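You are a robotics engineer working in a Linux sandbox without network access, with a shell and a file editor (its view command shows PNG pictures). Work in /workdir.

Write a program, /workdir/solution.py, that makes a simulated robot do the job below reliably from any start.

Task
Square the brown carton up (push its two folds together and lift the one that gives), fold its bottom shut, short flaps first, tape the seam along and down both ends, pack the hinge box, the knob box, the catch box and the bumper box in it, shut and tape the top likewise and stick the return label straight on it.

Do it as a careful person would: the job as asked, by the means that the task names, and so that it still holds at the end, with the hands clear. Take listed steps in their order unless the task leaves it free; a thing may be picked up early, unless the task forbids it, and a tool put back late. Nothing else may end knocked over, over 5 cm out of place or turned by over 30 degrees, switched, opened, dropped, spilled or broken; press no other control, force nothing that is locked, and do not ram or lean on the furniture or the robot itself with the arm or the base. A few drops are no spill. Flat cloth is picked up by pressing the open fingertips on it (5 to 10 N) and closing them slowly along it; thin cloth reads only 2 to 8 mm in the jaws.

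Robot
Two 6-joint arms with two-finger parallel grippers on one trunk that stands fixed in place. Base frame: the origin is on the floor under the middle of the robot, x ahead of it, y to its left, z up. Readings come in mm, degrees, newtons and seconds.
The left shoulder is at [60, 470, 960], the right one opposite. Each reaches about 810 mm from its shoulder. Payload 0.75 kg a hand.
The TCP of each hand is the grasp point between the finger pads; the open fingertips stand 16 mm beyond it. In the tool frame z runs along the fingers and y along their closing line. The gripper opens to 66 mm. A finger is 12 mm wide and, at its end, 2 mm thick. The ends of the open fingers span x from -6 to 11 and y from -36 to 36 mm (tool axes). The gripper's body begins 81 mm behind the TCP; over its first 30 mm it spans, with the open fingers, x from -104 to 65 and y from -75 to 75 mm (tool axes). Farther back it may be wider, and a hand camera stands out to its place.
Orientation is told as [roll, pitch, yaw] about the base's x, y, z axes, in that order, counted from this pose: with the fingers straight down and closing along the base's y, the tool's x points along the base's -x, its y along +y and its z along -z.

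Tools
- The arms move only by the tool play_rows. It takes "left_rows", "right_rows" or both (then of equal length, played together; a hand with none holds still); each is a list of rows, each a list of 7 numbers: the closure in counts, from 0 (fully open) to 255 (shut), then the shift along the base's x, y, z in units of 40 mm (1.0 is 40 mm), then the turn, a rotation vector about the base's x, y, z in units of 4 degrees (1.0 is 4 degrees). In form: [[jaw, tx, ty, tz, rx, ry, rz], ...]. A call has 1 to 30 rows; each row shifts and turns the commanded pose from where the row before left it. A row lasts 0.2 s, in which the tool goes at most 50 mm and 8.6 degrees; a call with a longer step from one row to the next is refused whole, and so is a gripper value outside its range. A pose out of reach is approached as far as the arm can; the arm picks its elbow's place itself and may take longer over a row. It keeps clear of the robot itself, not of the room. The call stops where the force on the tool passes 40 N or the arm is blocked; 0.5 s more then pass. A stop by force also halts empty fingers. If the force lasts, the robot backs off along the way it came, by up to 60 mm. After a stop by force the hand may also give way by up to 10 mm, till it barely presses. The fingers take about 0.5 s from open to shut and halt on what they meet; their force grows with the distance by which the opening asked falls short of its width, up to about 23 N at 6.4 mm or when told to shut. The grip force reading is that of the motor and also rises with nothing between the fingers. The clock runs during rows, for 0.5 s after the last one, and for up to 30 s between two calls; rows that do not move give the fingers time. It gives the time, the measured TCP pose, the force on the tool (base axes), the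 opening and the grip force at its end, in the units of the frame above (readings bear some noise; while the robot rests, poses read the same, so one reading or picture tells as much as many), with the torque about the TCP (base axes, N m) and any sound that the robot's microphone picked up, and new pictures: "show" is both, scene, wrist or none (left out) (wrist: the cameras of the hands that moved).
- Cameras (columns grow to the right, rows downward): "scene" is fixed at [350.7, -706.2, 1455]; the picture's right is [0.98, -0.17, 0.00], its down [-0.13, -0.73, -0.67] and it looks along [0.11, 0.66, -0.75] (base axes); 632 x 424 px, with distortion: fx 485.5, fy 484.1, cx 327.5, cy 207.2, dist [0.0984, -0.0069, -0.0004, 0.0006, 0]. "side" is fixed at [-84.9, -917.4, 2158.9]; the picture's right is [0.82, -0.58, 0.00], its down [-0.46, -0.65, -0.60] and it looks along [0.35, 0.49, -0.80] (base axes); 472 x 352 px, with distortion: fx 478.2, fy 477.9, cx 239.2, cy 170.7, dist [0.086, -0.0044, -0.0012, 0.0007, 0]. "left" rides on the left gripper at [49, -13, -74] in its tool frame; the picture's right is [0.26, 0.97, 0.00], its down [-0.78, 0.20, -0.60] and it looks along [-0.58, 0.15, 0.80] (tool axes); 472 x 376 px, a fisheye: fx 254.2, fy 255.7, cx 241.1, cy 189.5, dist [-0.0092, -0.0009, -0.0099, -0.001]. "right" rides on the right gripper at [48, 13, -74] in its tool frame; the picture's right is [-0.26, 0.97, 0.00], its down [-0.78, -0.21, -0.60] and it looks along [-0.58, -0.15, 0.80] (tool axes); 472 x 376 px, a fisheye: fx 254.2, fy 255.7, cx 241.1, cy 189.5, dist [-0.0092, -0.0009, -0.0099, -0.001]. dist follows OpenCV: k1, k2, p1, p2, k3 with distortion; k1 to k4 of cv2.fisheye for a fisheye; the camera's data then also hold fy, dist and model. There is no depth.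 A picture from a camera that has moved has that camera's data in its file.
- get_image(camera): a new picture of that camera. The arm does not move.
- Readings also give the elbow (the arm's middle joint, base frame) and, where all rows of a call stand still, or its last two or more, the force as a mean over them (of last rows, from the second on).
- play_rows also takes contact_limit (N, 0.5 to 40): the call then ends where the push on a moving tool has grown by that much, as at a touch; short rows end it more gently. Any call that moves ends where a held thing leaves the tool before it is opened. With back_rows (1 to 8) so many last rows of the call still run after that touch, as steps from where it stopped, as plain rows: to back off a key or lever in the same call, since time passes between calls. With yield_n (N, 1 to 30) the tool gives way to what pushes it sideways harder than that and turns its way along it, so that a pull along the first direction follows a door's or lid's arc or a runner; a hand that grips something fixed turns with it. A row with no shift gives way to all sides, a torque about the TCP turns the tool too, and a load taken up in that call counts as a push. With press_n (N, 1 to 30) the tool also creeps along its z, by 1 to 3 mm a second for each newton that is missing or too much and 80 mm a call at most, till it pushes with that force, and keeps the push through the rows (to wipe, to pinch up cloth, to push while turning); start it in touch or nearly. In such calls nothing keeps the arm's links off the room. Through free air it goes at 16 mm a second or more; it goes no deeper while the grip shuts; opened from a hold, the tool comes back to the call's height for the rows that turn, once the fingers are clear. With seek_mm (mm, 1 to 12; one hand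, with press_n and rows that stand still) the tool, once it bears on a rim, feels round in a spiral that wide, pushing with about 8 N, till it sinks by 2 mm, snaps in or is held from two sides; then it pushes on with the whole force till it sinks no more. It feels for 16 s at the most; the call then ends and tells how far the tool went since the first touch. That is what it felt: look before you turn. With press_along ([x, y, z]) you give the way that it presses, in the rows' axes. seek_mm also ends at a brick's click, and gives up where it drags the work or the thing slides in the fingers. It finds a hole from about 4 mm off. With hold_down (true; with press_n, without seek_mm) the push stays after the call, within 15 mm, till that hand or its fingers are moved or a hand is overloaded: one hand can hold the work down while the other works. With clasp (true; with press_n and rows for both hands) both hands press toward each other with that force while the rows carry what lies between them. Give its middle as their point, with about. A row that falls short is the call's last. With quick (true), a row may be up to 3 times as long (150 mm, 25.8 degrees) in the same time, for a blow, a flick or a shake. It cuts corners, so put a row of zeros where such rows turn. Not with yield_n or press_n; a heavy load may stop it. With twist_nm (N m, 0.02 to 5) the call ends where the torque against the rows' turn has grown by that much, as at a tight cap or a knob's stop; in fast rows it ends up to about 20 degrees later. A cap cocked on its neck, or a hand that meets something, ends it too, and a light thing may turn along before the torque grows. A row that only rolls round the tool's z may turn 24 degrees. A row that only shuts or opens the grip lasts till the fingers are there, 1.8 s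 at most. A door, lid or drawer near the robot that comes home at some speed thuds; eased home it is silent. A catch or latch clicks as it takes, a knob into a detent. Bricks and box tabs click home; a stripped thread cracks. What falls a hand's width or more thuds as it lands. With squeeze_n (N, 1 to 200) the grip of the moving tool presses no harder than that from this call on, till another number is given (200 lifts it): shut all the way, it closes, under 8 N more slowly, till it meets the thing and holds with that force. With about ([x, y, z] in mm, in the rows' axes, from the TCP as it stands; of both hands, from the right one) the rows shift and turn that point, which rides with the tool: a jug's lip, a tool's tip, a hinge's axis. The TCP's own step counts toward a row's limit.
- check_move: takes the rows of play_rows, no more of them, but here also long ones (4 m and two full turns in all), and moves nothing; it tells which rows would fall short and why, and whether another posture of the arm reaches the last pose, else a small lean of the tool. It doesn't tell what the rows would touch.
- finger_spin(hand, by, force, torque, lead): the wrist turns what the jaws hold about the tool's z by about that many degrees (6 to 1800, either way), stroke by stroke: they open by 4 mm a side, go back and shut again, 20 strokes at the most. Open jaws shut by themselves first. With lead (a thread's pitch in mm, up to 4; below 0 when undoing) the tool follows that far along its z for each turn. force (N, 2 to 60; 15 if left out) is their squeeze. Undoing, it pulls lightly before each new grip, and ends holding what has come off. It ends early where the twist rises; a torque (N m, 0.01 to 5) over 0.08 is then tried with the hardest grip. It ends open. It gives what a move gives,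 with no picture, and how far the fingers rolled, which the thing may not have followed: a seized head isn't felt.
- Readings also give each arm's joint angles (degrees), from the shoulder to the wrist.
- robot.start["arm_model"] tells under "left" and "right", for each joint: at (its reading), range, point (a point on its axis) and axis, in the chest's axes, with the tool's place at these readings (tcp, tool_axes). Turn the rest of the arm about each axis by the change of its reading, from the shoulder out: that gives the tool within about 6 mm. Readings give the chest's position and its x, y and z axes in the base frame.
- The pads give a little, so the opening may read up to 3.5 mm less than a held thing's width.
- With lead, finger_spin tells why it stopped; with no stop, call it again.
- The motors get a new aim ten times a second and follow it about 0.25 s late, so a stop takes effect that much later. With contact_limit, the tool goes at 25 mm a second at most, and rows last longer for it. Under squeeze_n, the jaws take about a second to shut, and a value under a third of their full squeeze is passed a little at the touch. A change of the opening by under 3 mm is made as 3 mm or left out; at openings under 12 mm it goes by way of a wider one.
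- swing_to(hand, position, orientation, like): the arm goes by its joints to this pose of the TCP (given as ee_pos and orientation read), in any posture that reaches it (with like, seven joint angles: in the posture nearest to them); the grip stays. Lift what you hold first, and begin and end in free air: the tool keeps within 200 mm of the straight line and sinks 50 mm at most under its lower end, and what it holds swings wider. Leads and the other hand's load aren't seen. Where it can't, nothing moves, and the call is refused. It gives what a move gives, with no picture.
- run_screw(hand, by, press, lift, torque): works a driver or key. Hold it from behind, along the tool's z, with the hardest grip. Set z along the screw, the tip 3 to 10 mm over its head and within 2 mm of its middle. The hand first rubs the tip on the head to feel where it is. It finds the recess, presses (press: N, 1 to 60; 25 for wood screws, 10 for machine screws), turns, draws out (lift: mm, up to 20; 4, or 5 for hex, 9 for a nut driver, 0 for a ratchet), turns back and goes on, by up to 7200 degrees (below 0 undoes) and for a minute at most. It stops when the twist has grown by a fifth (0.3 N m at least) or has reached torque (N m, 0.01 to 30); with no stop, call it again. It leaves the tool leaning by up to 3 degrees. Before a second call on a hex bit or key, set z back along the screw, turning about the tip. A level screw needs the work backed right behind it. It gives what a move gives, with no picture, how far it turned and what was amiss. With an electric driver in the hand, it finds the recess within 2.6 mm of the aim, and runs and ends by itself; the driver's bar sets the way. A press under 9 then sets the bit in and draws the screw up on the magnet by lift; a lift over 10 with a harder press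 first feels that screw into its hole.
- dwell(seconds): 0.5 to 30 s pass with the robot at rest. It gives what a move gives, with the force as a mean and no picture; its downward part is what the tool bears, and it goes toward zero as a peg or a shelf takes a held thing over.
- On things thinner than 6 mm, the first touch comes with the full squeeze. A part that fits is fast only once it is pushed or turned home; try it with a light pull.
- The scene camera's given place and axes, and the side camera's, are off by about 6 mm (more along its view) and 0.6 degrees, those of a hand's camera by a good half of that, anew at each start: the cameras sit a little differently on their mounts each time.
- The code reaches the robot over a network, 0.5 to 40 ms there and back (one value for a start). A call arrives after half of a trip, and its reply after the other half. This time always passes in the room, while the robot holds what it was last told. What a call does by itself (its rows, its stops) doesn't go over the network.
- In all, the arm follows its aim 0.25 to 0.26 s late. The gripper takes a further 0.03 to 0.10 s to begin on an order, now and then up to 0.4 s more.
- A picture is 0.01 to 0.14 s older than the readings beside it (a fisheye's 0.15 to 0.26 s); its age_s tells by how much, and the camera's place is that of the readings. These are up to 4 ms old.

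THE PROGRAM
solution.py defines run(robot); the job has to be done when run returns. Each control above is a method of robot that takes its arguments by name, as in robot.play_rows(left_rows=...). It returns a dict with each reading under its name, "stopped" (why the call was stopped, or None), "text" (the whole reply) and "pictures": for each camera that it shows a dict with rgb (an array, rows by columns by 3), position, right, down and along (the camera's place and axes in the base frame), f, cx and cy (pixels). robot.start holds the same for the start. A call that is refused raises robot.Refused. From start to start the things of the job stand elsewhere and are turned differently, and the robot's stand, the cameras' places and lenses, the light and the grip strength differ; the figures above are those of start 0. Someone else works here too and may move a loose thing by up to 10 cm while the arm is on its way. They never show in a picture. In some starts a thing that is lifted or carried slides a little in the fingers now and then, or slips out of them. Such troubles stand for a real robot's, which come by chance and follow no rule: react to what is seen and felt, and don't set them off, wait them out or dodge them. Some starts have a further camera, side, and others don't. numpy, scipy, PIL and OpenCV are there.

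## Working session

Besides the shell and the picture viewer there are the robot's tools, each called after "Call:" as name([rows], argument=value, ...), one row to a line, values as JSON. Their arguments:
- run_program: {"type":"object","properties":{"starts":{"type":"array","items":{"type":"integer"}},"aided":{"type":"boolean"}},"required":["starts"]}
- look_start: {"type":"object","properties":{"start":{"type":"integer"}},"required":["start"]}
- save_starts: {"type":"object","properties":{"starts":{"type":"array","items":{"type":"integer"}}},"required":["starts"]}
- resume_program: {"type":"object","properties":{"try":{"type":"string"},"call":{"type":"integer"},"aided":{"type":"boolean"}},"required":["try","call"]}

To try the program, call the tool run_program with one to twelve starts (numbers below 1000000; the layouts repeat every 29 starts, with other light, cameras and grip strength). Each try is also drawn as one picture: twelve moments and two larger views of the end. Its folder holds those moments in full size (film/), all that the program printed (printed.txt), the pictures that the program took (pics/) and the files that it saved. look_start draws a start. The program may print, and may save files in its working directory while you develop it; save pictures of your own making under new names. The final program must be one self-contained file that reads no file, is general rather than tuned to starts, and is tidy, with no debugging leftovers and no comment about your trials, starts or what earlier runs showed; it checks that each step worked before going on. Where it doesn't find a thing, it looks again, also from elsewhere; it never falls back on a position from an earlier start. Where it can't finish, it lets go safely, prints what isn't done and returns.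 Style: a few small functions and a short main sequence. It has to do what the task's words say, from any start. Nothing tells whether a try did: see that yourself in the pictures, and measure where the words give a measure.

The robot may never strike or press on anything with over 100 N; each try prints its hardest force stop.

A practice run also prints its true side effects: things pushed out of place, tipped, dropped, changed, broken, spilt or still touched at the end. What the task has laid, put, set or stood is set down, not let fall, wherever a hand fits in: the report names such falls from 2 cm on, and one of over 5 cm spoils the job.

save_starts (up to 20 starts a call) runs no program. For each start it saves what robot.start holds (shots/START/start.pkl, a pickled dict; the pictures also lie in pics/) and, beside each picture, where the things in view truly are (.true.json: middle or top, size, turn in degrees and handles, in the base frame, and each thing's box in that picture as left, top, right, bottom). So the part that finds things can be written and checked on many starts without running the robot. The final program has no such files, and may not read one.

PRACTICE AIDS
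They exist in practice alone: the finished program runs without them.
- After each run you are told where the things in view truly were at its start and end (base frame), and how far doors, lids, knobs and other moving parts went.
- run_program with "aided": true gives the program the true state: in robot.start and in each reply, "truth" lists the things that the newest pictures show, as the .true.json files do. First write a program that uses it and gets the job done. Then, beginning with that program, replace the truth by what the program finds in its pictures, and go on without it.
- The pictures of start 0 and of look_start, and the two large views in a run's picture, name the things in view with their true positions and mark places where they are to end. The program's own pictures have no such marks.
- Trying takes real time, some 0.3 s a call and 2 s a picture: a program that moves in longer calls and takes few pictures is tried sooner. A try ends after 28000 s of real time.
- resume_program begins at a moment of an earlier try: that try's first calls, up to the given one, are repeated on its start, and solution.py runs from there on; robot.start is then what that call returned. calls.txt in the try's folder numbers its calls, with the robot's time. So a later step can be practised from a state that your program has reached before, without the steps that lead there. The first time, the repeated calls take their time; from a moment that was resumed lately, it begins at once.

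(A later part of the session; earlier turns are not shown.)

```bash
cd /workdir; cat s/8tape.py
```

```text
# ---------------------------------------------------------------- taping

def gun_grasp(gun, twist=0.0, tilt=8.0):
    """The right hand on the tape gun's handle, the same way round on the gun whichever side is up. The usual grasp is shallow:
    the hand ends up on the gun's other side when that swings down, and the hold is then deep."""
    return gun.at(-90, -17 * gun.side, 34 + 9 * gun.side), tool(gun.yaw, tilt, twist + 90 - 90 * gun.side)


def best_gun_grasp(job):
    worth = lambda twist, tilt: merit(job.right, gun_grasp(job.gun, twist, tilt), [job.carton]) - 0.3 * abs(twist) - 0.2 * abs(tilt - 8)
    return gun_grasp(job.gun, *max(((twist, tilt) for twist in range(-24, 25, 8) for tilt in (-22, -7, 8, 23)), key=lambda way: worth(*way)))


def gun_axes(F, pitch):
    """The gun's axes when it hangs along the seam, with its handle leaning ahead by pitch."""
    return turn(F.v, pitch) @ np.column_stack([-UP, -F.u, F.v])


def see_held_gun(job):
    """Notes how the gun sits in the fingers now: the roller's place and the gun's axes, in the tool's axes."""
    (view,), (p, R), held = job.look("right"), job.right.pose, job.held

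    def shifted(slide, across, swing, pitch):
        G = held[1] @ spun(vec(0, swing, pitch))
        return G @ (held[0] @ held[1] + (slide, 0, across)), G
    fit = Fit(lambda *by: p + (shifted(*by)[0] + HANDLE @ shifted(*by)[1].T) @ R.T, np.zeros(4), (15, 15, 8, 6),
              [view], [view.shows(["blue"])], (50, 40, 30, 20, 14, 8, 8, 5, 5))
    job.held = shifted(*fit.values)
    say('   held', fm(fit.values, 1), '%.2f/%d' % (fit.share, fit.agreed), fm(job.held[0] @ job.held[1]), 'a%.0f' % np.degrees(np.arctan2(*job.held[1][::2, 0])))
    if not sure(fit, 0.5, 22):
        raise Failed("the tape gun is not seen in the fingers")


def hang_gun(job):
    """Low over the free part of the table, eases the grip for a moment, so that the gun hangs straight down."""
    hand = job.right
    R = tool(job.carton.yaw + 90, np.interp(job.reply["right_grasp_force"], (23, 33), (48, 52)))
    job.settle({hand: flight(hand, (vec(470, -520, 1050), R), 285)}, 120, 30)
    job.grip(hand, SHUT, rest=12, squeeze_n=6)
    job.grip(hand, SHUT, rest=5, squeeze_n=200)
    G = R.T @ gun_axes(job.carton, 0)
    job.held = G @ (245, -33.3, 3), G


def take_gun(job):
    hand = job.right
    job.gun = find_gun(hover(job, hand, best_gun_grasp(job), job.carton.size[2] + 70), job.gun) or search(job, find_gun)
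    pose = best_gun_grasp(job)
    job.fly({hand: within_reach(hand.name, *raised(pose, 50))}, 100)
    job.move({hand: pose}, speed=80)
    job.grip(hand, SHUT)
    if not holding(hand, 22):
        job.grip(hand, OPEN)
        raise Failed("the fingers missed the tape gun")
    job.move({hand: [within_reach(hand.name, pose[0] + by, pose[1]) for by in (120 * UP + 30 * job.gun.u, 265 * UP + 50 * job.gun.u)]}, speed=120)
    hang_gun(job)


def rolling(job, s, z, pitch, ahead=0.0, down=0.0, w=0.0):
    """The right hand's way point that has the roller at s and z from the middle of the carton's top, and presses it ahead and down."""
    F, (offset, axes) = job.carton, job.held
    G, roller, force = gun_axes(F, pitch), F.at(s, w + 0.7 * down, F.size[2] + z), ahead * F.u - down * UP
    R = G @ axes.T
    p = roller - R @ offset
    torque = np.cross(roller - p, force) + np.cross(G @ (125, 22, 0), 3.5 * UP)
    return pushing("right", (p, turn(F.v, 0.004 * torque @ F.v) @ R), force + 3.5 * UP, torque)


def bracing(F, s, w, z, jaw, force=0.0, twist=45):
    """The left fingers on the carton's top. The hand turns out of the gun's way by twist, or by as much of it as the arm can."""
    at = lambda less, z: at_tip(F.at(s - 2 * less * (w > 0), w, F.size[2] + z), tool(F.yaw - twist + less, 50), jaw)
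    less = max(range(0, 16, 3), key=lambda less: min(slack("left", *at(less, 5)), slack("left", *at(less, 50)), 9))
    return pushing("left", at(less, z), -force * UP)


def roll(job, *points, speed=45):
    """Moves the roller through the points, and tells whether tape was heard to unroll. Halfway down a wall it may part."""
    heard = job.move({job.right: [rolling(job, *point) for point in points]}, speed, 25, rest=1)
    gun_look(job, fm(points[-1]) + " " + heard.replace(", ", "") + " rd " + fm(roller(job)))
    if "snap" in heard and all(point[1] >= -30 for point in points):
        raise Failed("the tape broke")
    return "rip" in heard


def tack(job, s, z, to, pitch, forces, w):
    """Rolls a short way on an end wall, harder each time, till the tape takes. Gives that force."""
    for force in forces:
        if roll(job, (s, z, pitch, np.sign(force)), (s, z, pitch, force, 0, w), (s, to, pitch, force, 0, w)):
            return force
    raise Failed("the tape does not stick")


def roller(job):
    """Where the roller is, from the middle of the carton's top."""
    p, R = job.right.pose
    return job.carton.of(p + R @ job.held[0]) - job.carton.size[2] * UP


def steer(job, s, z, pitch):
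    """Brings the roller to a place in free air, and trims the arm till it is there."""
    F = job.carton
    for _ in range(3):
        roll(job, (s, z, pitch))
        off = roller(job) - (s, 0, z)
        if abs(off).max() < 4:
            return
        job.right.trim(F.at(*np.clip(off, -12, 12)) - F.c)


def mount_top(job):
    """Lifts the roller from the left wall over the edge, and starts it along the seam. If it falls back, the carton may have slid ahead."""
    off = (-126, -4, -10, 0.5)
    for _ in range(4):
        roll(job, off, (-126, 26, -5))
        see_held_gun(job)
        steer(job, -102, 23, 2)
        roll(job, (-102, 14, 5, 0, 9, -1))
        if roller(job)[2] > 7 and roll(job, (-66, 14, 6, 0.3, 9, -2)):
            return
        job.carton = job.carton.moved(8, 0)
        off = (roller(job)[0] - 4, 26, 0)
    raise Failed("the roller does not get over the carton's edge")


def tape_up(job, firm):
    """Brings the gun round to the left wall, starts the tape there and rolls it up to the edge."""
    F, hand, high = job.carton, job.right, RIM + FLAP - job.carton.size[2]
    round_the_end = [(-60, high + 10, 0, 0, 0, -190), (-165, high, -5, 0, 0, -130), (-160, high - 20, -10), (-145, -20, -12), (-145, -50, -12)]
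    job.move({hand: [rolling(job, *point) for point in round_the_end]}, 130, 25, rest=2)
    see_held_gun(job)
    steer(job, -145, -50, -12)
    w = (0, 4, -4, 0)[job.attempt] + (4 if high else -5) + 9 - 5 * firm
    force = tack(job, -126, -50, -38, -12, (6.5, 8, 9.5), w) + 1
    roll(job, (-126, -24, -12, force, 0, w))
    lifted = F.of(hand.pose[0] + gun_axes(F, -12) @ job.held[1].T @ job.held[0])[2] - F.size[2] + 24
    roll(job, (-126, -8 - lifted, -12, force, 0, w))


def tape_down(job, firm):
    """Swings the gun round the right edge, and rolls down that wall."""
    pitch = max((73, 70, 67, 64), key=lambda pitch: min(slack("right", *rolling(job, 142, -44, pitch)), 2))
    z, force, w = -11 - 5 * firm - job.attempt, -6.3 - 0.7 * firm, max(12 - 16 * firm, 4)
    roll(job, (110, 14, 12, 0.3, 8, -4), (126, 13, 15, 0.3, 3, -2), (142, 10, 20), (144, 0, 50))
    see_held_gun(job)
    steer(job, 138, z, pitch)
    force = tack(job, 126, z, z - 12, pitch, (force, force - 2, force - 4), w)
    roll(job, (126, -51, pitch, force, 0.7, w))
    roll(job, (142, -44, pitch))


def lay_tape(job):
    """While the left hand holds the flaps down, the gun rolls up the left wall, along the seam and down the right wall.
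    The less firm the grip, the farther the gun gives way in the fingers."""
    F, left, firm = job.carton, job.left, np.interp(job.reply["right_grasp_force"], (21, 31), (0, 1))
    job.fly({left: bracing(F, 60, 0, 70, OPEN, 0, 30)}, F.size[2] + 60)
    job.move({left: [bracing(F, 60, 0, 30, OPEN, 3, 35), bracing(F, 60, 0, 5, OPEN, 12)]}, speed=60)
    tape_up(job, firm)
    mount_top(job)
    F = job.carton
    job.move({left: [bracing(F, 60, 0, 22, OPEN), bracing(F, 40, 70, 25, SHUT, 0, 55), bracing(F, 0, 58, 20, SHUT, 0, 55)]}, speed=80)
    job.move({left: bracing(F, 0, 58, 5, SHUT, 15, 55)}, speed=50)
    if not roll(job, (90, 14, 10, 0.3, 9, -4), speed=60):
        raise Failed("the tape does not follow the seam")
    tape_down(job, firm)


def leave_carton(job):
    """Takes the gun away, which parts the tape, and then the hand that holds the carton."""
    s = roller(job)[0]
    way = [(155, -30, 52), (185, 30, 20), (185, 40, 0, 0, 0, -100)] if s > 118 else [(s - 10, 45, 0), (s - 10, 45, 0, 0, 0, -150)]
    job.move({job.right: [rolling(job, *point) for point in way]}, 70, 25)
    job.settle({job.left: within_reach("left", *raised(job.left.pose, 50))})


def put_gun(job):
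    """Sets the gun's nose on the table where it was, and lays the handle down; a little turned, if the wrist needs that."""
    hand, steps = job.right, ((75, 48, 70), (68, 70, 40), (62, 68, 0), (50, 56, 0), (35, 42, 0), (20, 28, 0), (8, 16, 0), (0, 10, 0))
    laying = lambda F: [(F.at(135 - 240 * cos(angle), -17, 43 + 240 * sin(angle) - 37 * sin(angle) ** 2 + clear), tool(F.yaw, tilt))
                        for angle, tilt, clear in steps]
    places = [Frame(*(job.gun_rest.pose + (0, 0, by)), job.gun_rest.size) for by in (0, 9, -9, 18, -18)]
    place = max(places, key=lambda F: min(ease("right", laying(F)), 9))
    hang_gun(job)
    job.settle({hand: laying(place)[:2]}, 120, 25)
    job.move({hand: laying(place)[2:]}, 90, 25)
    job.grip(hand, OPEN)
    job.shift(hand, 90 * UP)
    job.gun, place.side = place, 1


def tape_marks(view, F, places):
    """How much more orange than the card beside it the picture is at each place (s, z), on both sides of the carton's middle line."""
    level = np.log(cv2.GaussianBlur(view.rgb, (0, 0), 1) + 4)
    pixels = view.pixels(np.array([[F.at(s, w, F.size[2] + z) for w in (-58, -46, -5, 5, 46, 58)] for s, z in places]))
    tone = sample(level[..., 0] - level[..., 2], pixels)
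    return tone[:, 2:4].min(1) - np.median(tone[:, [0, 1, 4, 5]])


def taped(job):
    """Whether tape is seen along the seam and down both ends."""
    F, ends = job.carton, dict(zip(job.hands, (-1, 1)))
    job.fly({h: (*gaze(F.at(100 * end, 0, F.size[2]), 270, -50 if end < 0 else 90, 48), OPEN) for h, end in ends.items()}, F.size[2] + 50)
    views = job.look("left", "right", *job.fixed)
    job.carton = F = find_upright(views, F, F.size[2], SHUT_TOP) or F
    seam = np.max([tape_marks(view, F, [(s, 0) for s in range(-100, 101, 20)]) for view in views], axis=0)
    legs = [tape_marks(view, F, [(end * 113.5, -z) for z in (12, 20, 28, 36)]) for view, end in zip(views, (-1, 1))]
    say('   tape', ' | '.join(fm(100 * m) for m in (seam, *legs)))
    return min(*seam, *np.ravel(legs)) > 0.12


def tape(job, top):
    shut(job, top)
    if min(job.carton.flaps[:2]) > 75 and taped(job):
        return
    F = job.carton
    job.park(job.left)
    persist(job, take_gun)
    try:
        see_held_gun(job)
        job.fly({job.left: watching(job, job.left, top + 76)}, top + 116)
        seen = find_upright(job.look("left", *job.fixed), F, top, F.flaps) or F
        if np.linalg.norm(seen.pose - F.pose) > 15:
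            job.carton = seen
            raise Failed("the carton has moved")
        try:
            lay_tape(job)
        finally:
            leave_carton(job)
    finally:
        if holding(job.right, 24):
            put_gun(job)
    if not taped(job):
        raise Failed("the tape is not seen all along the seam and down both ends")
```

```bash
cd /workdir; for s in 151 158; do awk '{print $1,$2,$4}' runs/126_start$s/calls.txt | awk '{d=$2-p; p=$2; printf "%s:%s%.1f ", $1, substr($3,1,1), d} END{print ""}' | grep -o ' 4[3-9][0-9]:[^ ]*\| 50[0-9]:[^ ]*' | tr -d '\n'; echo; ls runs/126_start$s/pics/*.png | xargs -n1 basename | awk -F_ '$1>470 && $1<600' | tr '\n' ' ' | sed 's/.png//g'; echo; done
```

```text
 430:p4.1 431:g0.0 432:g0.1 433:p3.8 434:g0.0 435:g0.0 436:p3.8 437:g0.0 438:g0.1 439:p3.0 440:g0.0 441:g0.0 442:g0.1 443:g0.1 444:p5.6 445:g0.0 446:g0.0 447:p3.8 448:g0.1 449:g0.0 450:p3.8 451:g0.0 452:g0.1 453:p3.0 454:g0.0 455:g0.1 456:g0.0 457:g0.1 458:p6.0 459:g0.0 460:g0.0 461:p3.8 462:g0.0 463:g0.1 464:p3.8 465:g0.0 466:g0.1 467:p3.2 468:g0.0 469:g0.0 470:g0.1 471:g0.1 472:p2.9 473:p1.5 474:p1.1 475:p1.6 476:p3.7 477:p3.4 478:g0.0 479:p4.1 480:g0.0 481:g0.1 482:p3.8 483:g0.0 484:g0.1 485:p3.8 486:g0.0 487:g0.0 488:p3.0 489:g0.0 490:g0.1 491:g0.1 492:g0.0 493:p5.7 494:g0.0 495:g0.1 496:p3.8 497:g0.0 498:g0.0 499:p3.9 500:g0.0 501:g0.0 502:p3.0 503:g0.0 504:g0.1 505:g0.1 506:g0.0 507:p5.9 508:g0.0 509:g0.0
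472_left 473_right 475_left 476_right 478_left 479_right 480_scene 481_side 483_left 484_right 486_left 487_right 489_left 490_right 492_left 493_right 494_scene 495_side 497_left 498_right 500_left 501_right 503_left 504_right 506_left 507_right 508_scene 509_side 516_right 518_left 519_right 521_left 522_right 524_left 525_right 527_left 528_right 529_scene 530_side 532_left 533_right 535_left 536_right 538_left 539_right 541_left 542_right 543_scene 544_side 546_left 547_right 549_left 550_right 552_left 553_right 555_left 556_right 557_scene 558_side 565_right 567_left 568_right 570_left 571_right 573_left 574_right 576_left 577_right 578_scene 579_side 581_left 582_right 584_left 585_right 587_left 588_right 590_left 591_right 592_scene 593_side 595_left 596_right 598_left 599_right 
 430:g0.1 431:g0.1 432:p5.9 433:p3.5 434:p1.2 435:p1.4 436:d15.5 437:p3.1 438:p0.9 439:p4.2 440:g0.0 441:g0.1 442:g0.0 443:g0.1 444:p6.0 445:p1.9 446:p5.4 447:p2.6 448:p1.3 449:p1.9 450:d18.5 451:p2.4 452:p3.7 453:g0.0 454:g0.1 455:g0.1 456:g0.0 457:p5.7 458:p3.7 459:g0.1 460:p2.8 461:p1.3 462:p1.3 463:p3.2 464:p3.7 465:p3.1 466:p1.7 467:g0.0 468:p3.3 469:g0.0 470:g0.0 471:g0.2 472:p3.9 473:p2.5 474:p2.6 475:p6.8 476:p2.5 477:p1.3 478:p1.2 479:p1.5 480:p1.5 481:p4.0 482:p3.1 483:g0.0 484:g0.1 485:g0.0 486:g0.1 487:p5.3 488:p3.7 489:g0.0 490:p4.0 491:g0.0 492:g0.1 493:p3.8 494:g0.0 495:g0.1 496:p3.8 497:g0.0 498:g0.0 499:p3.0 500:g0.0 501:g0.1 502:g0.0 503:g0.1 504:p5.6 505:g0.0 506:g0.1 507:p3.8 508:g0.0 509:g0.1
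479_left 480_right 481_scene 482_side 493_left 494_right 495_scene 496_side 499_right 507_right 509_left 510_scene 511_side 523_left 524_right 525_scene 526_side 529_right 531_left 532_right 534_left 535_right 537_left 538_right 540_left 541_right 542_scene 543_side 545_left 546_right 548_left 549_right 551_left 552_right 554_left 555_right 556_scene 557_side 559_left 560_right 562_left 563_right 565_left 566_right 568_left 569_right 570_scene 571_side 578_right 580_left 581_right 583_left 584_right 586_left 587_right 589_left 590_right 591_scene 592_side 594_left 595_right 597_left 598_right 
```

```bash
cd /workdir; s=151; awk '{print $1,$2,$4}' runs/126_start$s/calls.txt | awk '{d=$2-p; p=$2; printf "%s:%s%.1f ", $1, substr($3,1,1), d} END{print ""}' | grep -o ' 3[89][0-9]:[^ ]*\| 4[0-2][0-9]:[^ ]*' | tr -d '\n'; echo; ls runs/126_start$s/pics/*.png | xargs -n1 basename | awk -F_ '$1>420 && $1<475' | tr '\n' ' ' | sed 's/.png//g'; echo; ls runs/126_start158/film runs/126_start151/film | tr '\n' ' '; for s in 148 172; do awk '{print $1,$2,$4}' runs/126_start$s/calls.txt | awk '{d=$2-p; p=$2; if (d>6.2&&d<6.7&&q>6.2&&q<6.7) print $1; q=d}' | tr '\n' ' '; echo; done
```

```text
 380:p1.6 381:g0.0 382:g0.0 383:g0.1 384:p3.9 385:g0.0 386:g0.0 387:g0.1 388:g0.1 389:p5.9 390:p1.7 391:p2.0 392:p1.3 393:p1.9 394:p1.9 395:p1.4 396:p2.9 397:p4.0 398:g0.0 399:g0.1 400:g0.0 401:g0.1 402:p5.8 403:p3.6 404:p1.1 405:p1.3 406:d15.5 407:p3.2 408:p0.9 409:p4.1 410:g0.1 411:g0.0 412:g0.1 413:g0.0 414:p6.3 415:p2.2 416:p5.6 417:p2.7 418:p1.3 419:p2.0 420:d18.6 421:p2.3 422:p3.8 423:g0.0 424:g0.0 425:g0.1 426:g0.0 427:p5.2 428:p4.0 429:g0.0
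422_left 423_right 424_scene 425_side 435_left 436_right 437_scene 438_side 447_left 448_right 449_scene 450_side 461_left 462_right 463_scene 464_side 467_right 469_left 470_right 472_left 473_right 
runs/126_start151/film: 00_0s.png 01_211s.png 02_587s.png 03_960s.png 04_1110s.png 05_1281s.png 06_1417s.png 07_1497s.png 08_1573s.png 09_1676s.png 10_1757s.png 11_1831s.png  runs/126_start158/film: 00_0s.png 01_160s.png 02_534s.png 03_762s.png 04_1011s.png 05_1167s.png 06_1283s.png 07_1438s.png 08_1496s.png 09_1558s.png 10_1648s.png 11_1692s.png 544 545 
531 532 
```

```bash
cd /workdir; ls; wc -l s/*; cat s/9run.py; cat s/8tape.py
```

```text
P
P1
P2
P3
P4
__pycache__
base.py
bx.py
d
dn.py
e
ed1.py
ed2.py
ed3.py
ed4.py
exp
fl.py
geo.py
guns.json
last.sh
last_old.sh
lg.sh
mk.sh
mont.py
pics
pk.py
pk2.py
runs
s
s_110
s_111
s_113
s_114
s_117
s_118
s_119
s_126
shots
solution.py
src
start0
sub.py
t_136.py
t_138.py
t_a.py
t_a2.py
t_bal.py
t_cal.py
t_cal2.py
t_cal3.py
t_cl.py
t_cl2.py
t_cl3.py
t_col.py
t_col2.py
t_edge.py
t_edge2.py
t_f.py
t_f2.py
t_fit.py
t_fl.py
t_g1.py
t_g2.py
t_g3.py
t_g4.py
t_g5.py
t_gun.py
t_id.py
t_id2.py
t_js.py
t_k.py
t_kin.py
t_kp.py
t_kp2.py
t_lag.py
t_lay.py
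t_lay2.py
t_lb.py
t_leg.py
t_lw.py
t_mt.py
t_p1.py
t_p2.py
t_p3.py
t_p4.py
t_p5.py
t_p6.py
t_pack.py
t_pack2.py
t_pg.py
t_pl.py
t_r1.py
t_r2.py
t_r3.py
t_r4.py
t_r5.py
t_rw.py
t_s1.py
t_s2.py
t_s3.py
t_s4.py
t_shape.py
t_sp.py
t_sp2.py
t_sq.py
t_st.py
t_tape.py
t_tape2.py
t_truth.py
t_v1.py
t_view.py
t_x.py
tidy.py
tidy_out.py
tl.py
tp.sh
tq.py
v
vis.py
  188 s/1geo.py
  244 s/2see.py
  138 s/3rig.py
  110 s/4job.py
  159 s/5boxes.py
  131 s/6carton.py
  232 s/7flaps.py
  135 s/8pack.py
  234 s/8tape.py
   63 s/8xlabel.py
   92 s/9run.py
 1726 total


# ---------------------------------------------------------------- the job

def withdraw(job):
    """Sets down what a hand still holds, and takes both hands away."""
    for hand in job.hands:
        with suppress(Failed):
            if hand.width > 8 and hand.jaw == SHUT:
                job.grip(hand, SHUT, rest=4)
            if hand.width > 8 and hand.jaw == SHUT:
                for _ in range(4):
                    job.move({hand: hand.pose}, rest=28, press_n=3, press_along=[0, 0, -1])
                    job.note(job.reply, True)
                job.grip(hand, OPEN)
            elif hand.width > 0.8:
                job.grip(hand, min(hand.jaw, jaw_for(25)))
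            job.settle({hand: [drawn_back(hand.aim, 25), within_reach(hand.name, *above(*drawn_back(hand.aim, 25), 190))]}, 100)
    with suppress(Failed):
        job.park(*job.hands)


def persist(job, step, *args):
    """Does a step; where it goes wrong, the hands draw back and it is begun anew."""
    outer = job.attempt
    try:
        for attempt in range(4):
            job.attempt = attempt
            try:
                return step(job, *args)
            except Failed as trouble:
                if attempt == 3:
                    raise
                print(f"Trying again: {trouble}.")
                withdraw(job)
    finally:
        job.attempt = outer


def square_up(job):
    if not (job.attempt and see_lying(job, 127)):
        see_flat(job, flattened(job.carton))
        bring_round(job)
        square(job)
        if not see_lying(job, 127):
            raise Failed("the carton has not opened")
    if job.carton.angle < 84 - 3 * job.attempt:
        square_further(job)
        if not see_lying(job, 127) or job.carton.angle < 78:
            raise Failed("the carton is not square")


def set_upright(job, end, top):
    job.spot = work_spot(job)
    if see_lying(job, end):
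        stand_up(job, end)
    line_up(job, top, UNFOLDED)


def turn_over(job):
    persist(job, lay_down)
    persist(job, set_upright, 54, RIM)


def pack(job):
    persist(job, open_wide)
    for name in BOXES:
        persist(job, pack_box, name)


STEPS = {"find the things": lambda job: persist(job, survey),
         "clear the work place": lambda job: persist(job, make_room),
         "square the carton": lambda job: persist(job, square_up),
         "stand it bottom up": lambda job: persist(job, set_upright, 127, RIM + FLAP),
         "shut and tape the bottom": lambda job: persist(job, tape, RIM + FLAP),
         "turn it over": turn_over,
         "pack the boxes": pack,
         "shut and tape the top": lambda job: persist(job, tape, RIM),
         "stick the label on": label_top}


def run(robot):
    job, steps = Job(robot), list(STEPS)
    try:
        while steps:
            STEPS[steps[0]](job)
            del steps[0]
        job.park(*job.hands)
        print("The carton is packed, taped and labelled.")
    except Failed as trouble:
        withdraw(job)
        print(f"Gave up because {trouble}. Not done: {', '.join(steps)}.")


# ---------------------------------------------------------------- taping

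def gun_grasp(gun, twist=0.0, tilt=8.0):
    """The right hand on the tape gun's handle, the same way round on the gun whichever side is up. The usual grasp is shallow:
    the hand ends up on the gun's other side when that swings down, and the hold is then deep."""
    return gun.at(-90, -17 * gun.side, 34 + 9 * gun.side), tool(gun.yaw, tilt, twist + 90 - 90 * gun.side)


def best_gun_grasp(job):
    worth = lambda twist, tilt: merit(job.right, gun_grasp(job.gun, twist, tilt), [job.carton]) - 0.3 * abs(twist) - 0.2 * abs(tilt - 8)
    return gun_grasp(job.gun, *max(((twist, tilt) for twist in range(-24, 25, 8) for tilt in (-22, -7, 8, 23)), key=lambda way: worth(*way)))


def gun_axes(F, pitch):
    """The gun's axes when it hangs along the seam, with its handle leaning ahead by pitch."""
    return turn(F.v, pitch) @ np.column_stack([-UP, -F.u, F.v])


def see_held_gun(job):
    """Notes how the gun sits in the fingers now: the roller's place and the gun's axes, in the tool's axes."""
    (view,), (p, R), held = job.look("right"), job.right.pose, job.held

    def shifted(slide, across, swing, pitch):
        G = held[1] @ spun(vec(0, swing, pitch))
        return G @ (held[0] @ held[1] + (slide, 0, across)), G
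    fit = Fit(lambda *by: p + (shifted(*by)[0] + HANDLE @ shifted(*by)[1].T) @ R.T, np.zeros(4), (15, 15, 8, 6),
              [view], [view.shows(["blue"])], (50, 40, 30, 20, 14, 8, 8, 5, 5))
    job.held = shifted(*fit.values)
    say('   held', fm(fit.values, 1), '%.2f/%d' % (fit.share, fit.agreed), fm(job.held[0] @ job.held[1]), 'a%.0f' % np.degrees(np.arctan2(*job.held[1][::2, 0])))
    if not sure(fit, 0.5, 22):
        raise Failed("the tape gun is not seen in the fingers")


def hang_gun(job):
    """Low over the free part of the table, eases the grip for a moment, so that the gun hangs straight down."""
    hand = job.right
    R = tool(job.carton.yaw + 90, np.interp(job.reply["right_grasp_force"], (23, 33), (48, 52)))
    job.settle({hand: flight(hand, (vec(470, -520, 1050), R), 285)}, 120, 30)
    job.grip(hand, SHUT, rest=12, squeeze_n=6)
    job.grip(hand, SHUT, rest=5, squeeze_n=200)
    G = R.T @ gun_axes(job.carton, 0)
    job.held = G @ (245, -33.3, 3), G


def take_gun(job):
    hand = job.right
    job.gun = find_gun(hover(job, hand, best_gun_grasp(job), job.carton.size[2] + 70), job.gun) or search(job, find_gun)
    pose = best_gun_grasp(job)
    job.fly({hand: within_reach(hand.name, *raised(pose, 50))}, 100)
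    job.move({hand: pose}, speed=80)
    job.grip(hand, SHUT)
    if not holding(hand, 22):
        job.grip(hand, OPEN)
        raise Failed("the fingers missed the tape gun")
    job.move({hand: [within_reach(hand.name, pose[0] + by, pose[1]) for by in (120 * UP + 30 * job.gun.u, 265 * UP + 50 * job.gun.u)]}, speed=120)
    hang_gun(job)


def rolling(job, s, z, pitch, ahead=0.0, down=0.0, w=0.0):
    """The right hand's way point that has the roller at s and z from the middle of the carton's top, and presses it ahead and down."""
    F, (offset, axes) = job.carton, job.held
    G, roller, force = gun_axes(F, pitch), F.at(s, w + 0.7 * down, F.size[2] + z), ahead * F.u - down * UP
    R = G @ axes.T
    p = roller - R @ offset
    torque = np.cross(roller - p, force) + np.cross(G @ (125, 22, 0), 3.5 * UP)
    return pushing("right", (p, turn(F.v, 0.004 * torque @ F.v) @ R), force + 3.5 * UP, torque)


def bracing(F, s, w, z, jaw, force=0.0, twist=45):
    """The left fingers on the carton's top. The hand turns out of the gun's way by twist, or by as much of it as the arm can."""
    at = lambda less, z: at_tip(F.at(s - 2 * less * (w > 0), w, F.size[2] + z), tool(F.yaw - twist + less, 50), jaw)
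    less = max(range(0, 16, 3), key=lambda less: min(slack("left", *at(less, 5)), slack("left", *at(less, 50)), 9))
    return pushing("left", at(less, z), -force * UP)


def roll(job, *points, speed=45):
    """Moves the roller through the points, and tells whether tape was heard to unroll. Halfway down a wall it may part."""
    heard = job.move({job.right: [rolling(job, *point) for point in points]}, speed, 25, rest=1)
    gun_look(job, fm(points[-1]) + " " + heard.replace(", ", "") + " rd " + fm(roller(job)))
    if "snap" in heard and all(point[1] >= -30 for point in points):
        raise Failed("the tape broke")
    return "rip" in heard


def tack(job, s, z, to, pitch, forces, w):
    """Rolls a short way on an end wall, harder each time, till the tape takes. Gives that force."""
    for force in forces:
        if roll(job, (s, z, pitch, np.sign(force)), (s, z, pitch, force, 0, w), (s, to, pitch, force, 0, w)):
            return force
    raise Failed("the tape does not stick")


def roller(job):
    """Where the roller is, from the middle of the carton's top."""
    p, R = job.right.pose
    return job.carton.of(p + R @ job.held[0]) - job.carton.size[2] * UP


def steer(job, s, z, pitch):
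    """Brings the roller to a place in free air, and trims the arm till it is there."""
    F = job.carton
    for _ in range(3):
        roll(job, (s, z, pitch))
        off = roller(job) - (s, 0, z)
        if abs(off).max() < 4:
            return
        job.right.trim(F.at(*np.clip(off, -12, 12)) - F.c)


def mount_top(job):
    """Lifts the roller from the left wall over the edge, and starts it along the seam. If it falls back, the carton may have slid ahead."""
    off = (-126, -4, -10, 0.5)
    for _ in range(4):
        roll(job, off, (-126, 26, -5))
        see_held_gun(job)
        steer(job, -102, 23, 2)
        roll(job, (-102, 14, 5, 0, 9, -1))
        if roller(job)[2] > 7 and roll(job, (-66, 14, 6, 0.3, 9, -2)):
            return
        job.carton = job.carton.moved(8, 0)
        off = (roller(job)[0] - 4, 26, 0)
    raise Failed("the roller does not get over the carton's edge")


def tape_up(job, firm):
    """Brings the gun round to the left wall, starts the tape there and rolls it up to the edge."""
    F, hand, high = job.carton, job.right, RIM + FLAP - job.carton.size[2]
    round_the_end = [(-60, high + 10, 0, 0, 0, -190), (-165, high, -5, 0, 0, -130), (-160, high - 20, -10), (-145, -20, -12), (-145, -50, -12)]
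    job.move({hand: [rolling(job, *point) for point in round_the_end]}, 130, 25, rest=2)
    see_held_gun(job)
    steer(job, -145, -50, -12)
    w = (0, 4, -4, 0)[job.attempt] + (4 if high else -5) + 9 - 5 * firm
    force = tack(job, -126, -50, -38, -12, (6.5, 8, 9.5), w) + 1
    roll(job, (-126, -24, -12, force, 0, w))
    lifted = F.of(hand.pose[0] + gun_axes(F, -12) @ job.held[1].T @ job.held[0])[2] - F.size[2] + 24
    roll(job, (-126, -8 - lifted, -12, force, 0, w))


def tape_down(job, firm):
    """Swings the gun round the right edge, and rolls down that wall."""
    pitch = max((73, 70, 67, 64), key=lambda pitch: min(slack("right", *rolling(job, 142, -44, pitch)), 2))
    z, force, w = -11 - 5 * firm - job.attempt, -6.3 - 0.7 * firm, max(12 - 16 * firm, 4)
    roll(job, (110, 14, 12, 0.3, 8, -4), (126, 13, 15, 0.3, 3, -2), (142, 10, 20), (144, 0, 50))
    see_held_gun(job)
    steer(job, 138, z, pitch)
    force = tack(job, 126, z, z - 12, pitch, (force, force - 2, force - 4), w)
    roll(job, (126, -51, pitch, force, 0.7, w))
    roll(job, (142, -44, pitch))


def lay_tape(job):
    """While the left hand holds the flaps down, the gun rolls up the left wall, along the seam and down the right wall.
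    The less firm the grip, the farther the gun gives way in the fingers."""
    F, left, firm = job.carton, job.left, np.interp(job.reply["right_grasp_force"], (21, 31), (0, 1))
    job.fly({left: bracing(F, 60, 0, 70, OPEN, 0, 30)}, F.size[2] + 60)
    job.move({left: [bracing(F, 60, 0, 30, OPEN, 3, 35), bracing(F, 60, 0, 5, OPEN, 12)]}, speed=60)
    tape_up(job, firm)
    mount_top(job)
    F = job.carton
    job.move({left: [bracing(F, 60, 0, 22, OPEN), bracing(F, 40, 70, 25, SHUT, 0, 55), bracing(F, 0, 58, 20, SHUT, 0, 55)]}, speed=80)
    job.move({left: bracing(F, 0, 58, 5, SHUT, 15, 55)}, speed=50)
    if not roll(job, (90, 14, 10, 0.3, 9, -4), speed=60):
        raise Failed("the tape does not follow the seam")
    tape_down(job, firm)


def leave_carton(job):
    """Takes the gun away, which parts the tape, and then the hand that holds the carton."""
    s = roller(job)[0]
    way = [(155, -30, 52), (185, 30, 20), (185, 40, 0, 0, 0, -100)] if s > 118 else [(s - 10, 45, 0), (s - 10, 45, 0, 0, 0, -150)]
    job.move({job.right: [rolling(job, *point) for point in way]}, 70, 25)
    job.settle({job.left: within_reach("left", *raised(job.left.pose, 50))})


def put_gun(job):
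    """Sets the gun's nose on the table where it was, and lays the handle down; a little turned, if the wrist needs that."""
    hand, steps = job.right, ((75, 48, 70), (68, 70, 40), (62, 68, 0), (50, 56, 0), (35, 42, 0), (20, 28, 0), (8, 16, 0), (0, 10, 0))
    laying = lambda F: [(F.at(135 - 240 * cos(angle), -17, 43 + 240 * sin(angle) - 37 * sin(angle) ** 2 + clear), tool(F.yaw, tilt))
                        for angle, tilt, clear in steps]
    places = [Frame(*(job.gun_rest.pose + (0, 0, by)), job.gun_rest.size) for by in (0, 9, -9, 18, -18)]
    place = max(places, key=lambda F: min(ease("right", laying(F)), 9))
    hang_gun(job)
    job.settle({hand: laying(place)[:2]}, 120, 25)
    job.move({hand: laying(place)[2:]}, 90, 25)
    job.grip(hand, OPEN)
    job.shift(hand, 90 * UP)
    job.gun, place.side = place, 1


def tape_marks(view, F, places):
    """How much more orange than the card beside it the picture is at each place (s, z), on both sides of the carton's middle line."""
    level = np.log(cv2.GaussianBlur(view.rgb, (0, 0), 1) + 4)
    pixels = view.pixels(np.array([[F.at(s, w, F.size[2] + z) for w in (-58, -46, -5, 5, 46, 58)] for s, z in places]))
    tone = sample(level[..., 0] - level[..., 2], pixels)
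    return tone[:, 2:4].min(1) - np.median(tone[:, [0, 1, 4, 5]])


def taped(job):
    """Whether tape is seen along the seam and down both ends."""
    F, ends = job.carton, dict(zip(job.hands, (-1, 1)))
    job.fly({h: (*gaze(F.at(100 * end, 0, F.size[2]), 270, -50 if end < 0 else 90, 48), OPEN) for h, end in ends.items()}, F.size[2] + 50)
    views = job.look("left", "right", *job.fixed)
    job.carton = F = find_upright(views, F, F.size[2], SHUT_TOP) or F
    seam = np.max([tape_marks(view, F, [(s, 0) for s in range(-100, 101, 20)]) for view in views], axis=0)
    legs = [tape_marks(view, F, [(end * 113.5, -z) for z in (12, 20, 28, 36)]) for view, end in zip(views, (-1, 1))]
    say('   tape', ' | '.join(fm(100 * m) for m in (seam, *legs)))
    return min(*seam, *np.ravel(legs)) > 0.12


def tape(job, top):
    shut(job, top)
    if min(job.carton.flaps[:2]) > 75 and taped(job):
        return
    F = job.carton
    job.park(job.left)
    persist(job, take_gun)
    try:
        see_held_gun(job)
        job.fly({job.left: watching(job, job.left, top + 76)}, top + 116)
        seen = find_upright(job.look("left", *job.fixed), F, top, F.flaps) or F
        if np.linalg.norm(seen.pose - F.pose) > 15:
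            job.carton = seen
            raise Failed("the carton has moved")
        try:
            lay_tape(job)
        finally:
            leave_carton(job)
    finally:
        if holding(job.right, 24):
            put_gun(job)
    if not taped(job):
        raise Failed("the tape is not seen all along the seam and down both ends")
```

```bash
cd /workdir; cat s/3rig.py; cat s/5boxes.py
```

```text
# ---------------------------------------------------------------- moving and looking

class Hand:
    """One arm: its pose as read, the reading aimed at, and the command that should bring that reading about."""

    def __init__(self, name, calibration):
        self.name, self.calibration, self.jaw = name, calibration, OPEN

    def corrected(self, p, R, sign=1):
        return nudged(self.name, p, R, sign * self.calibration.of(self.name)[6:])

    @property
    def pose(self):
        return self.corrected(*self.reading)

    @property
    def aim(self):
        return self.corrected(*self.target)

    def tip(self, aside=0.0):
        p, R = self.pose
        return p + TIP * R[:, 2] + np.sign(R[2, 1]) * aside * R[:, 1]

    def read(self, reply, anew):
        R = Rotation.from_euler("xyz", reply[self.name + "_orientation"], degrees=True).as_matrix() @ tool(0, 0)
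        self.reading, self.width = (vec(*reply[self.name + "_ee_pos"]), R), reply[self.name + "_gripper_width"]
        self.force = vec(*reply[self.name + "_contact_force"])
        if anew:
            self.target, self.drift = self.reading, np.zeros(3)
            self.command = self.lead(*self.aim, self.jaw)

    def trim(self, off):
        """What the hand is off its aim in free air goes into the next command."""
        self.command = (self.command[0] + off, *self.command[1:])

    def lead(self, p, R, jaw):
        """Makes the pose the hand's aim, and gives the command that allows for the joints' errors, sag and friction."""
        before, self.target, self.jaw = joints(self.name, *self.target), self.corrected(p, R, -1), jaw
        q = joints(self.name, *self.target)
        self.drift = np.clip(self.drift + (q - before)[:3] / 0.15, -1, 1)
        load = 6.6 * sin(q[1] + 11.3) + 4.0 * sin(q[1] + q[2])
        extra = vec(0.1, 0.28 + 0.06 * load, 0.42) * self.drift - vec(0, 0.25 + 0.11 * load, 0.45)
        return (*nudged(self.name, *self.target, np.r_[extra, 0, 0, 0]), jaw)


def split(poses, goals, length, angle):
    """Steps from the poses to the goals, as many for every hand, within a length, an angle and what shoulder and elbow do with ease."""
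    n = 1
    for h in goals:
        (p, R), (p1, R1) = poses[h][:2], goals[h][:2]
        a, b = joints(h.name, p, R), joints(h.name, p1, R1)
        n = int(np.ceil(max(n, np.linalg.norm(p1 - p) / length, np.linalg.norm(rotvec(R1 @ R.T)) / angle,
                            abs(b[1] - a[1]) / np.interp(b[1], (25, 55), (7, 4)), abs(b[2] - a[2]) / 9)))
    between = lambda a, b, k: (a[0] + k * (b[0] - a[0]), spun(k * rotvec(b[1] @ a[1].T)) @ a[1], b[2])
    return [{h: between(poses[h], goals[h], k / n) for h in goals} for k in range(1, n + 1)]


def flight(hand, goal, floor):
    """Way points that rise, cross joint by joint with all of the hand above the floor height, and come down on the goal."""
    lifted = lambda pose: within_reach(hand.name, *above(*pose[:2], floor))
    a, b = (joints(hand.name, *lifted(pose)) for pose in (hand.aim, goal))
    way = [lifted(posed(hand.name, a + (b - a) * k)) for k in np.linspace(0, 1, 7)]
    return way[:1] + [(*pose, *goal[2:]) for pose in way[1:]] + [goal]


class Rig:
    """The two arms and the cameras."""

    def __init__(self, robot):
        self.robot, self.calibration = robot, Calibration()
        self.left, self.right = self.hands = Hand("left", self.calibration), Hand("right", self.calibration)
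        self.note(robot.start, True)
        self.first = [(h.name, robot.start["pictures"][h.name], self.calibration, h.reading) for h in self.hands]
        self.fixed = [camera for camera in CAMERAS[2:] if camera in robot.start["pictures"]]

    def note(self, reply, anew=False):
        self.reply = reply
        for hand in self.hands:
            hand.read(reply, anew)

    def look(self, *cameras):
        readings = {hand.name: hand.reading for hand in self.hands}
        return [View(name, self.robot.get_image(camera=name)["pictures"][name], self.calibration, readings.get(name)) for name in cameras]

    def move(self, paths, speed=150.0, spin=35.0, rest=0, **options):
        """The hands go through their way points (TCP, axes[, jaw]) together. Gives the sounds heard meanwhile."""
        paths = {h: [path] if isinstance(path, tuple) else path for h, path in paths.items()}
        steps, heard = [{h: h.command for h in paths}], ""
        for i in range(max(map(len, paths.values()))):
            goals = {h: (*path[min(i, len(path) - 1)], h.jaw)[:3] for h, path in paths.items()}
            for step in split({h: h.aim for h in paths}, goals, 0.2 * speed, 0.2 * spin):
                steps += split(steps[-1], {h: h.lead(*step[h]) for h in paths}, 49.0, 8.4)
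        steps += steps[-1:] * rest
        for first in range(0, len(steps) - 1, 30):
            part, rows = steps[first:first + 31], {}
            for h in paths:
                poses, h.command = [step[h] for step in part], part[-1][h]
                rows[h.name + "_rows"] = [[int(b[2]), *((b[0] - a[0]) / 40).tolist(), *(rotvec(b[1] @ a[1].T) / 4).tolist()]
                                          for a, b in zip(poses, poses[1:])]
            try:
                reply = self.robot.play_rows(**rows, **options)
            except self.robot.Refused as refusal:
                reply = {**self.reply, "stopped": str(refusal)}
            short = re.findall(r"short by ([\d.]+) mm and ([\d.]+) degrees", reply["text"])
            off = max(np.linalg.norm(reply[h.name + "_ee_pos"] - h.command[0]) for h in paths)
            stop = reply["stopped"] or ("out of reach" if any(float(mm) > 12 or float(deg) > 6 or off > 45 for mm, deg in short) else None)
            self.note(reply, bool(stop))
            if stop:
                raise Failed(f"a move was stopped: {stop}")
            heard += reply.get("heard") or ""
        return heard

    def settle(self, paths, speed=150.0, spin=35.0):
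        """A move that comes to rest in free air."""
        self.move(paths, speed, spin, rest=2)
        for hand in paths:
            hand.trim(hand.reading[0] - hand.target[0])

    def fly(self, goals, floor=195):
        self.settle({h: flight(h, goal, floor) for h, goal in goals.items()}, 220, 42)

    def shift(self, hand, by, **options):
        p, R = hand.aim
        self.move({hand: (p + by, R)}, **options)

    def grip(self, hand, jaw, rest=2, **options):
        self.move({hand: (*hand.aim, jaw)}, rest=rest, **options)

    def wait(self, seconds):
        self.note(self.robot.dwell(seconds=seconds))


def gaze(target, distance, azimuth, tilt, roll=0.0):
    """The hand's pose that has a target well in view of its camera, beside the fingers."""
    R = tool(azimuth, tilt, roll)
    return target - R @ vec(48 - distance * sin(15), 0, distance * cos(15) - 74), R


# ---------------------------------------------------------------- carrying boxes

def grasp(box, flip, tilt, lean=0.0, ahead=0.0, floor=0.0):
    """The hand astride a box, which it takes across its width near the top, with the fingers tilted along its length."""
    way, height = heading(box.yaw + flip), max(box.size[2] - 17, 7 + 0.3 * abs(lean))
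    return at_tip(box.at(0, 0, floor + height) + (ahead + 14 * sin(tilt)) * way, turn(way, lean) @ tool(box.yaw + flip, tilt))


def raised(pose, by):
    return (pose[0] + by * UP, *pose[1:])


def drawn_back(pose, by):
    return (pose[0] - by * pose[1][:, 2], *pose[1:])


def merit(hand, pose, things):
    """How easy a pose is for the arm, and how clear of the table and the things."""
    points = cloud(*pose)
    return 2 * min(slack(hand.name, *pose), 10) + min(clearance(points, things), points[:len(BODY), 2].min() - TABLE, 12)


def in_the_way(job):
    return [name for name, box in job.boxes.items() if box.footprint()[:, 1].min() < 120]


def free_places(job, name):
    """The best free places for a box on the left part of the table, with their worth."""
    box, ample = job.boxes[name], 50 if len(in_the_way(job)) < 3 else 15
    others = [F.moved(0, 0, F.size + (0, 30, 0)) for F in job.things(box)]

    def worth(F):
        points = F.moved(0, 0, F.size + (0, 10, 0)).footprint()
        least = points[:, 1].min()
        wish = 2 * min(least - 130, 0) + 0.03 * min(least, 230) - 0.01 * F.c[0] + 3 * abs(F.u[1])
        return 2 * min(clearance(points, others), 8) + job.footing(F, ample) + wish
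    places = [Frame(x, y, yaw, box.size) for x in range(290, 590, 15) for y in range(160, 360, 10) for yaw in (-90, -45, 0)]
    return sorted(((worth(F), F) for F in places), key=lambda place: -place[0])[:40]


def plan_carry(job, name, places):
    """The merit of the left hand's best way to carry a box to one of the places, that place, and the grasps at both ends."""
    hand, box, things = job.left, job.boxes[name], job.things(job.boxes[name])
    holds = [(flip, tilt, lean) for flip in (0, 180) for tilt in (0, 12, 24, 36) for lean in (0, -8, 8)]
    holds = sorted(((merit(hand, grasp(box, *h), things) - 0.1 * h[1] - 0.4 * abs(h[2]), h) for h in holds), key=lambda h: -h[0])[:5]
    plans = [(first + worth + merit(hand, grasp(F, flip, *h[1:]), things), F, grasp(box, *h), grasp(F, flip, *h[1:]))
             for first, h in holds for worth, F in places for flip in (0, 180)]
    return max(plans, key=lambda plan: plan[0])


def hover(job, hand, pose, floor):
    """Brings the hand to where its camera sees what it would grasp at this pose, and gives that picture."""
    job.fly({hand: (*within_reach(hand.name, *above(*drawn_back(pose, 135), 75)), OPEN)}, floor)
    return job.look(hand.name)


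def search(job, finder):
    """Looks for a thing that isn't where it was."""
    for shift in SHIFTS:
        found = finder(job.look_round(shift))
        if found and job.inside([found.c]) > -10:
            job.park(*job.hands)
            return found
    raise Failed("a thing is no longer to be found")


def holding(hand, width):
    return width - 7 < hand.width < width + 4


def lies_there(view, name, box):
    """Whether the picture shows the box's paints where its top should be."""
    top = box.moved(0, 0, 0.7 * box.size).footprint() + box.size[2] * UP
    seen = sample(view.shows(BOX_PAINTS[name]), view.pixels(top[None]))
    say('   there', name, (seen > 0).sum(), (seen < 0).sum())
    return seen.sum() > 0


def pick_box(job, hand, name, pose_for, floor):
    """Looks at a box from above its grasp, and takes it. False if it lies elsewhere or wasn't caught."""
    before = job.boxes[name]
    box = find_box(name, hover(job, hand, pose_for(before), floor), before)
    job.boxes[name] = box or search(job, lambda views: find_box(name, views))
    if not box or np.linalg.norm(box.c - before.c) > 25 or abs(wrap(box.yaw - before.yaw, 0, 180)) > 15 or any(box.size != before.size):
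        return False
    pose = pose_for(Frame(*box.pose[:2], wrap(box.yaw, before.yaw, 180), box.size))
    if clearance(cloud(*pose), job.things(box)) < min(clearance(cloud(*pose_for(before)), job.things(box)), 0) - 3:
        return False
    job.settle({hand: within_reach(hand.name, *raised(pose, 45))})
    if not lies_there(*job.look(hand.name), name, box):
        return False
    job.move({hand: pose}, speed=70)
    if hand.pose[0][2] < pose[0][2] + 8:
        job.grip(hand, SHUT)
    if not holding(hand, box.size[1]):
        job.grip(hand, OPEN)
    job.move({hand: within_reach(hand.name, *raised(pose, 65))}, speed=100)
    return holding(hand, box.size[1])


def carry(job, name, places):
    """The left hand takes a box to one of the places, which a function gives."""
    hand = job.left
    job.park(job.right)
    for tries in range(8):
        before = job.boxes[name]
        _, place, taken, put = plan_carry(job, name, places())
        follow = lambda F: (F.at(*before.of(taken[0])), turn(UP, F.yaw - before.yaw) @ taken[1])
        if slack("left", *taken) < 6 or clearance(cloud(*taken), job.things(before)) < -2 or tries == 4:
            draw_nearer(job, name)
        elif pick_box(job, hand, name, follow, 90 + job.carton.size[2]):
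            job.fly({hand: within_reach(hand.name, *raised(put, 55))}, 105)
            if holding(hand, before.size[1]):
                job.move({hand: raised(put, -1)}, speed=70)
                job.grip(hand, OPEN)
                job.move({hand: within_reach(hand.name, *raised(put, 50))})
                job.boxes[name] = place
                return
    raise Failed(f"the {name} box could not be moved")


def pressing(hand, track, things=()):
    """The hand's easiest way along a track for its shut fingertips, clear of some things."""
    ways = [[at_tip(p, tool(bearing(p - SHOULDER[hand.name]), tilt), SHUT) for p in track] for tilt in (0, 12, 24, 36, 44)]
    return max(ways, key=lambda way: min(ease(hand.name, way), 12) + min(clearance(cloud(*way[0])[:len(BODY)], things), 5))


def drag(job, tracks, things=()):
    """Presses one hand or both on a thing, and slides it over the table along their tracks."""
    ways = {h: pressing(h, track, things) for h, track in tracks.items()}
    job.park(*set(job.hands) - set(ways))
    job.fly({h: raised(way[0], 35) for h, way in ways.items()}, 97 + job.carton.size[2])
    job.move({h: raised(way[0], 1) for h, way in ways.items()}, speed=80)
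    job.move(ways, speed=60, rest=2, press_n=6, press_along=[0, 0, -1])
    job.settle({h: raised(way[-1], 45) for h, way in ways.items()})


def draw_nearer(job, name):
    """Slides a box along a free way towards the left arm. It is pressed behind its middle, lest it tip."""
    box = job.boxes[name]
    after = lambda by: Frame(*(box.pose + by), box.size)
    room = lambda by: min(clearance(after(k * by).footprint(), job.things(box)) for k in (0.3, 0.6, 1, 1.2))
    by = max((90 * heading(a) for a in range(60, 220, 10)), key=lambda by: min(room(by), 15) + min(job.inside([box.c + by]), 70)
             - 0.2 * np.linalg.norm(box.c + by - SHOULDER["left"]))
    track = box.at(0, 0, box.size[2]) + np.outer((-0.13, 0.87), by)
    drag(job, {max(job.hands, key=lambda h: ease(h.name, pressing(h, track))): track}, job.things(box))
    job.park(*job.hands)
    job.fly({job.left: gaze(box.c + by, 380, bearing(box.c + by - SHOULDER["left"]), 30)})
    job.boxes[name] = find_box(name, job.look("left"), after(by)) or search(job, lambda views: find_box(name, views))


def make_room(job):
    """Moves the boxes that lie where the carton is handled to the left, the easiest first."""
    for _ in BOXES:
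        if in_the_way(job):
            name = max(in_the_way(job), key=lambda n: plan_carry(job, n, free_places(job, n))[0] + 0.02 * job.boxes[n].c[1])
            carry(job, name, lambda: free_places(job, name))
```

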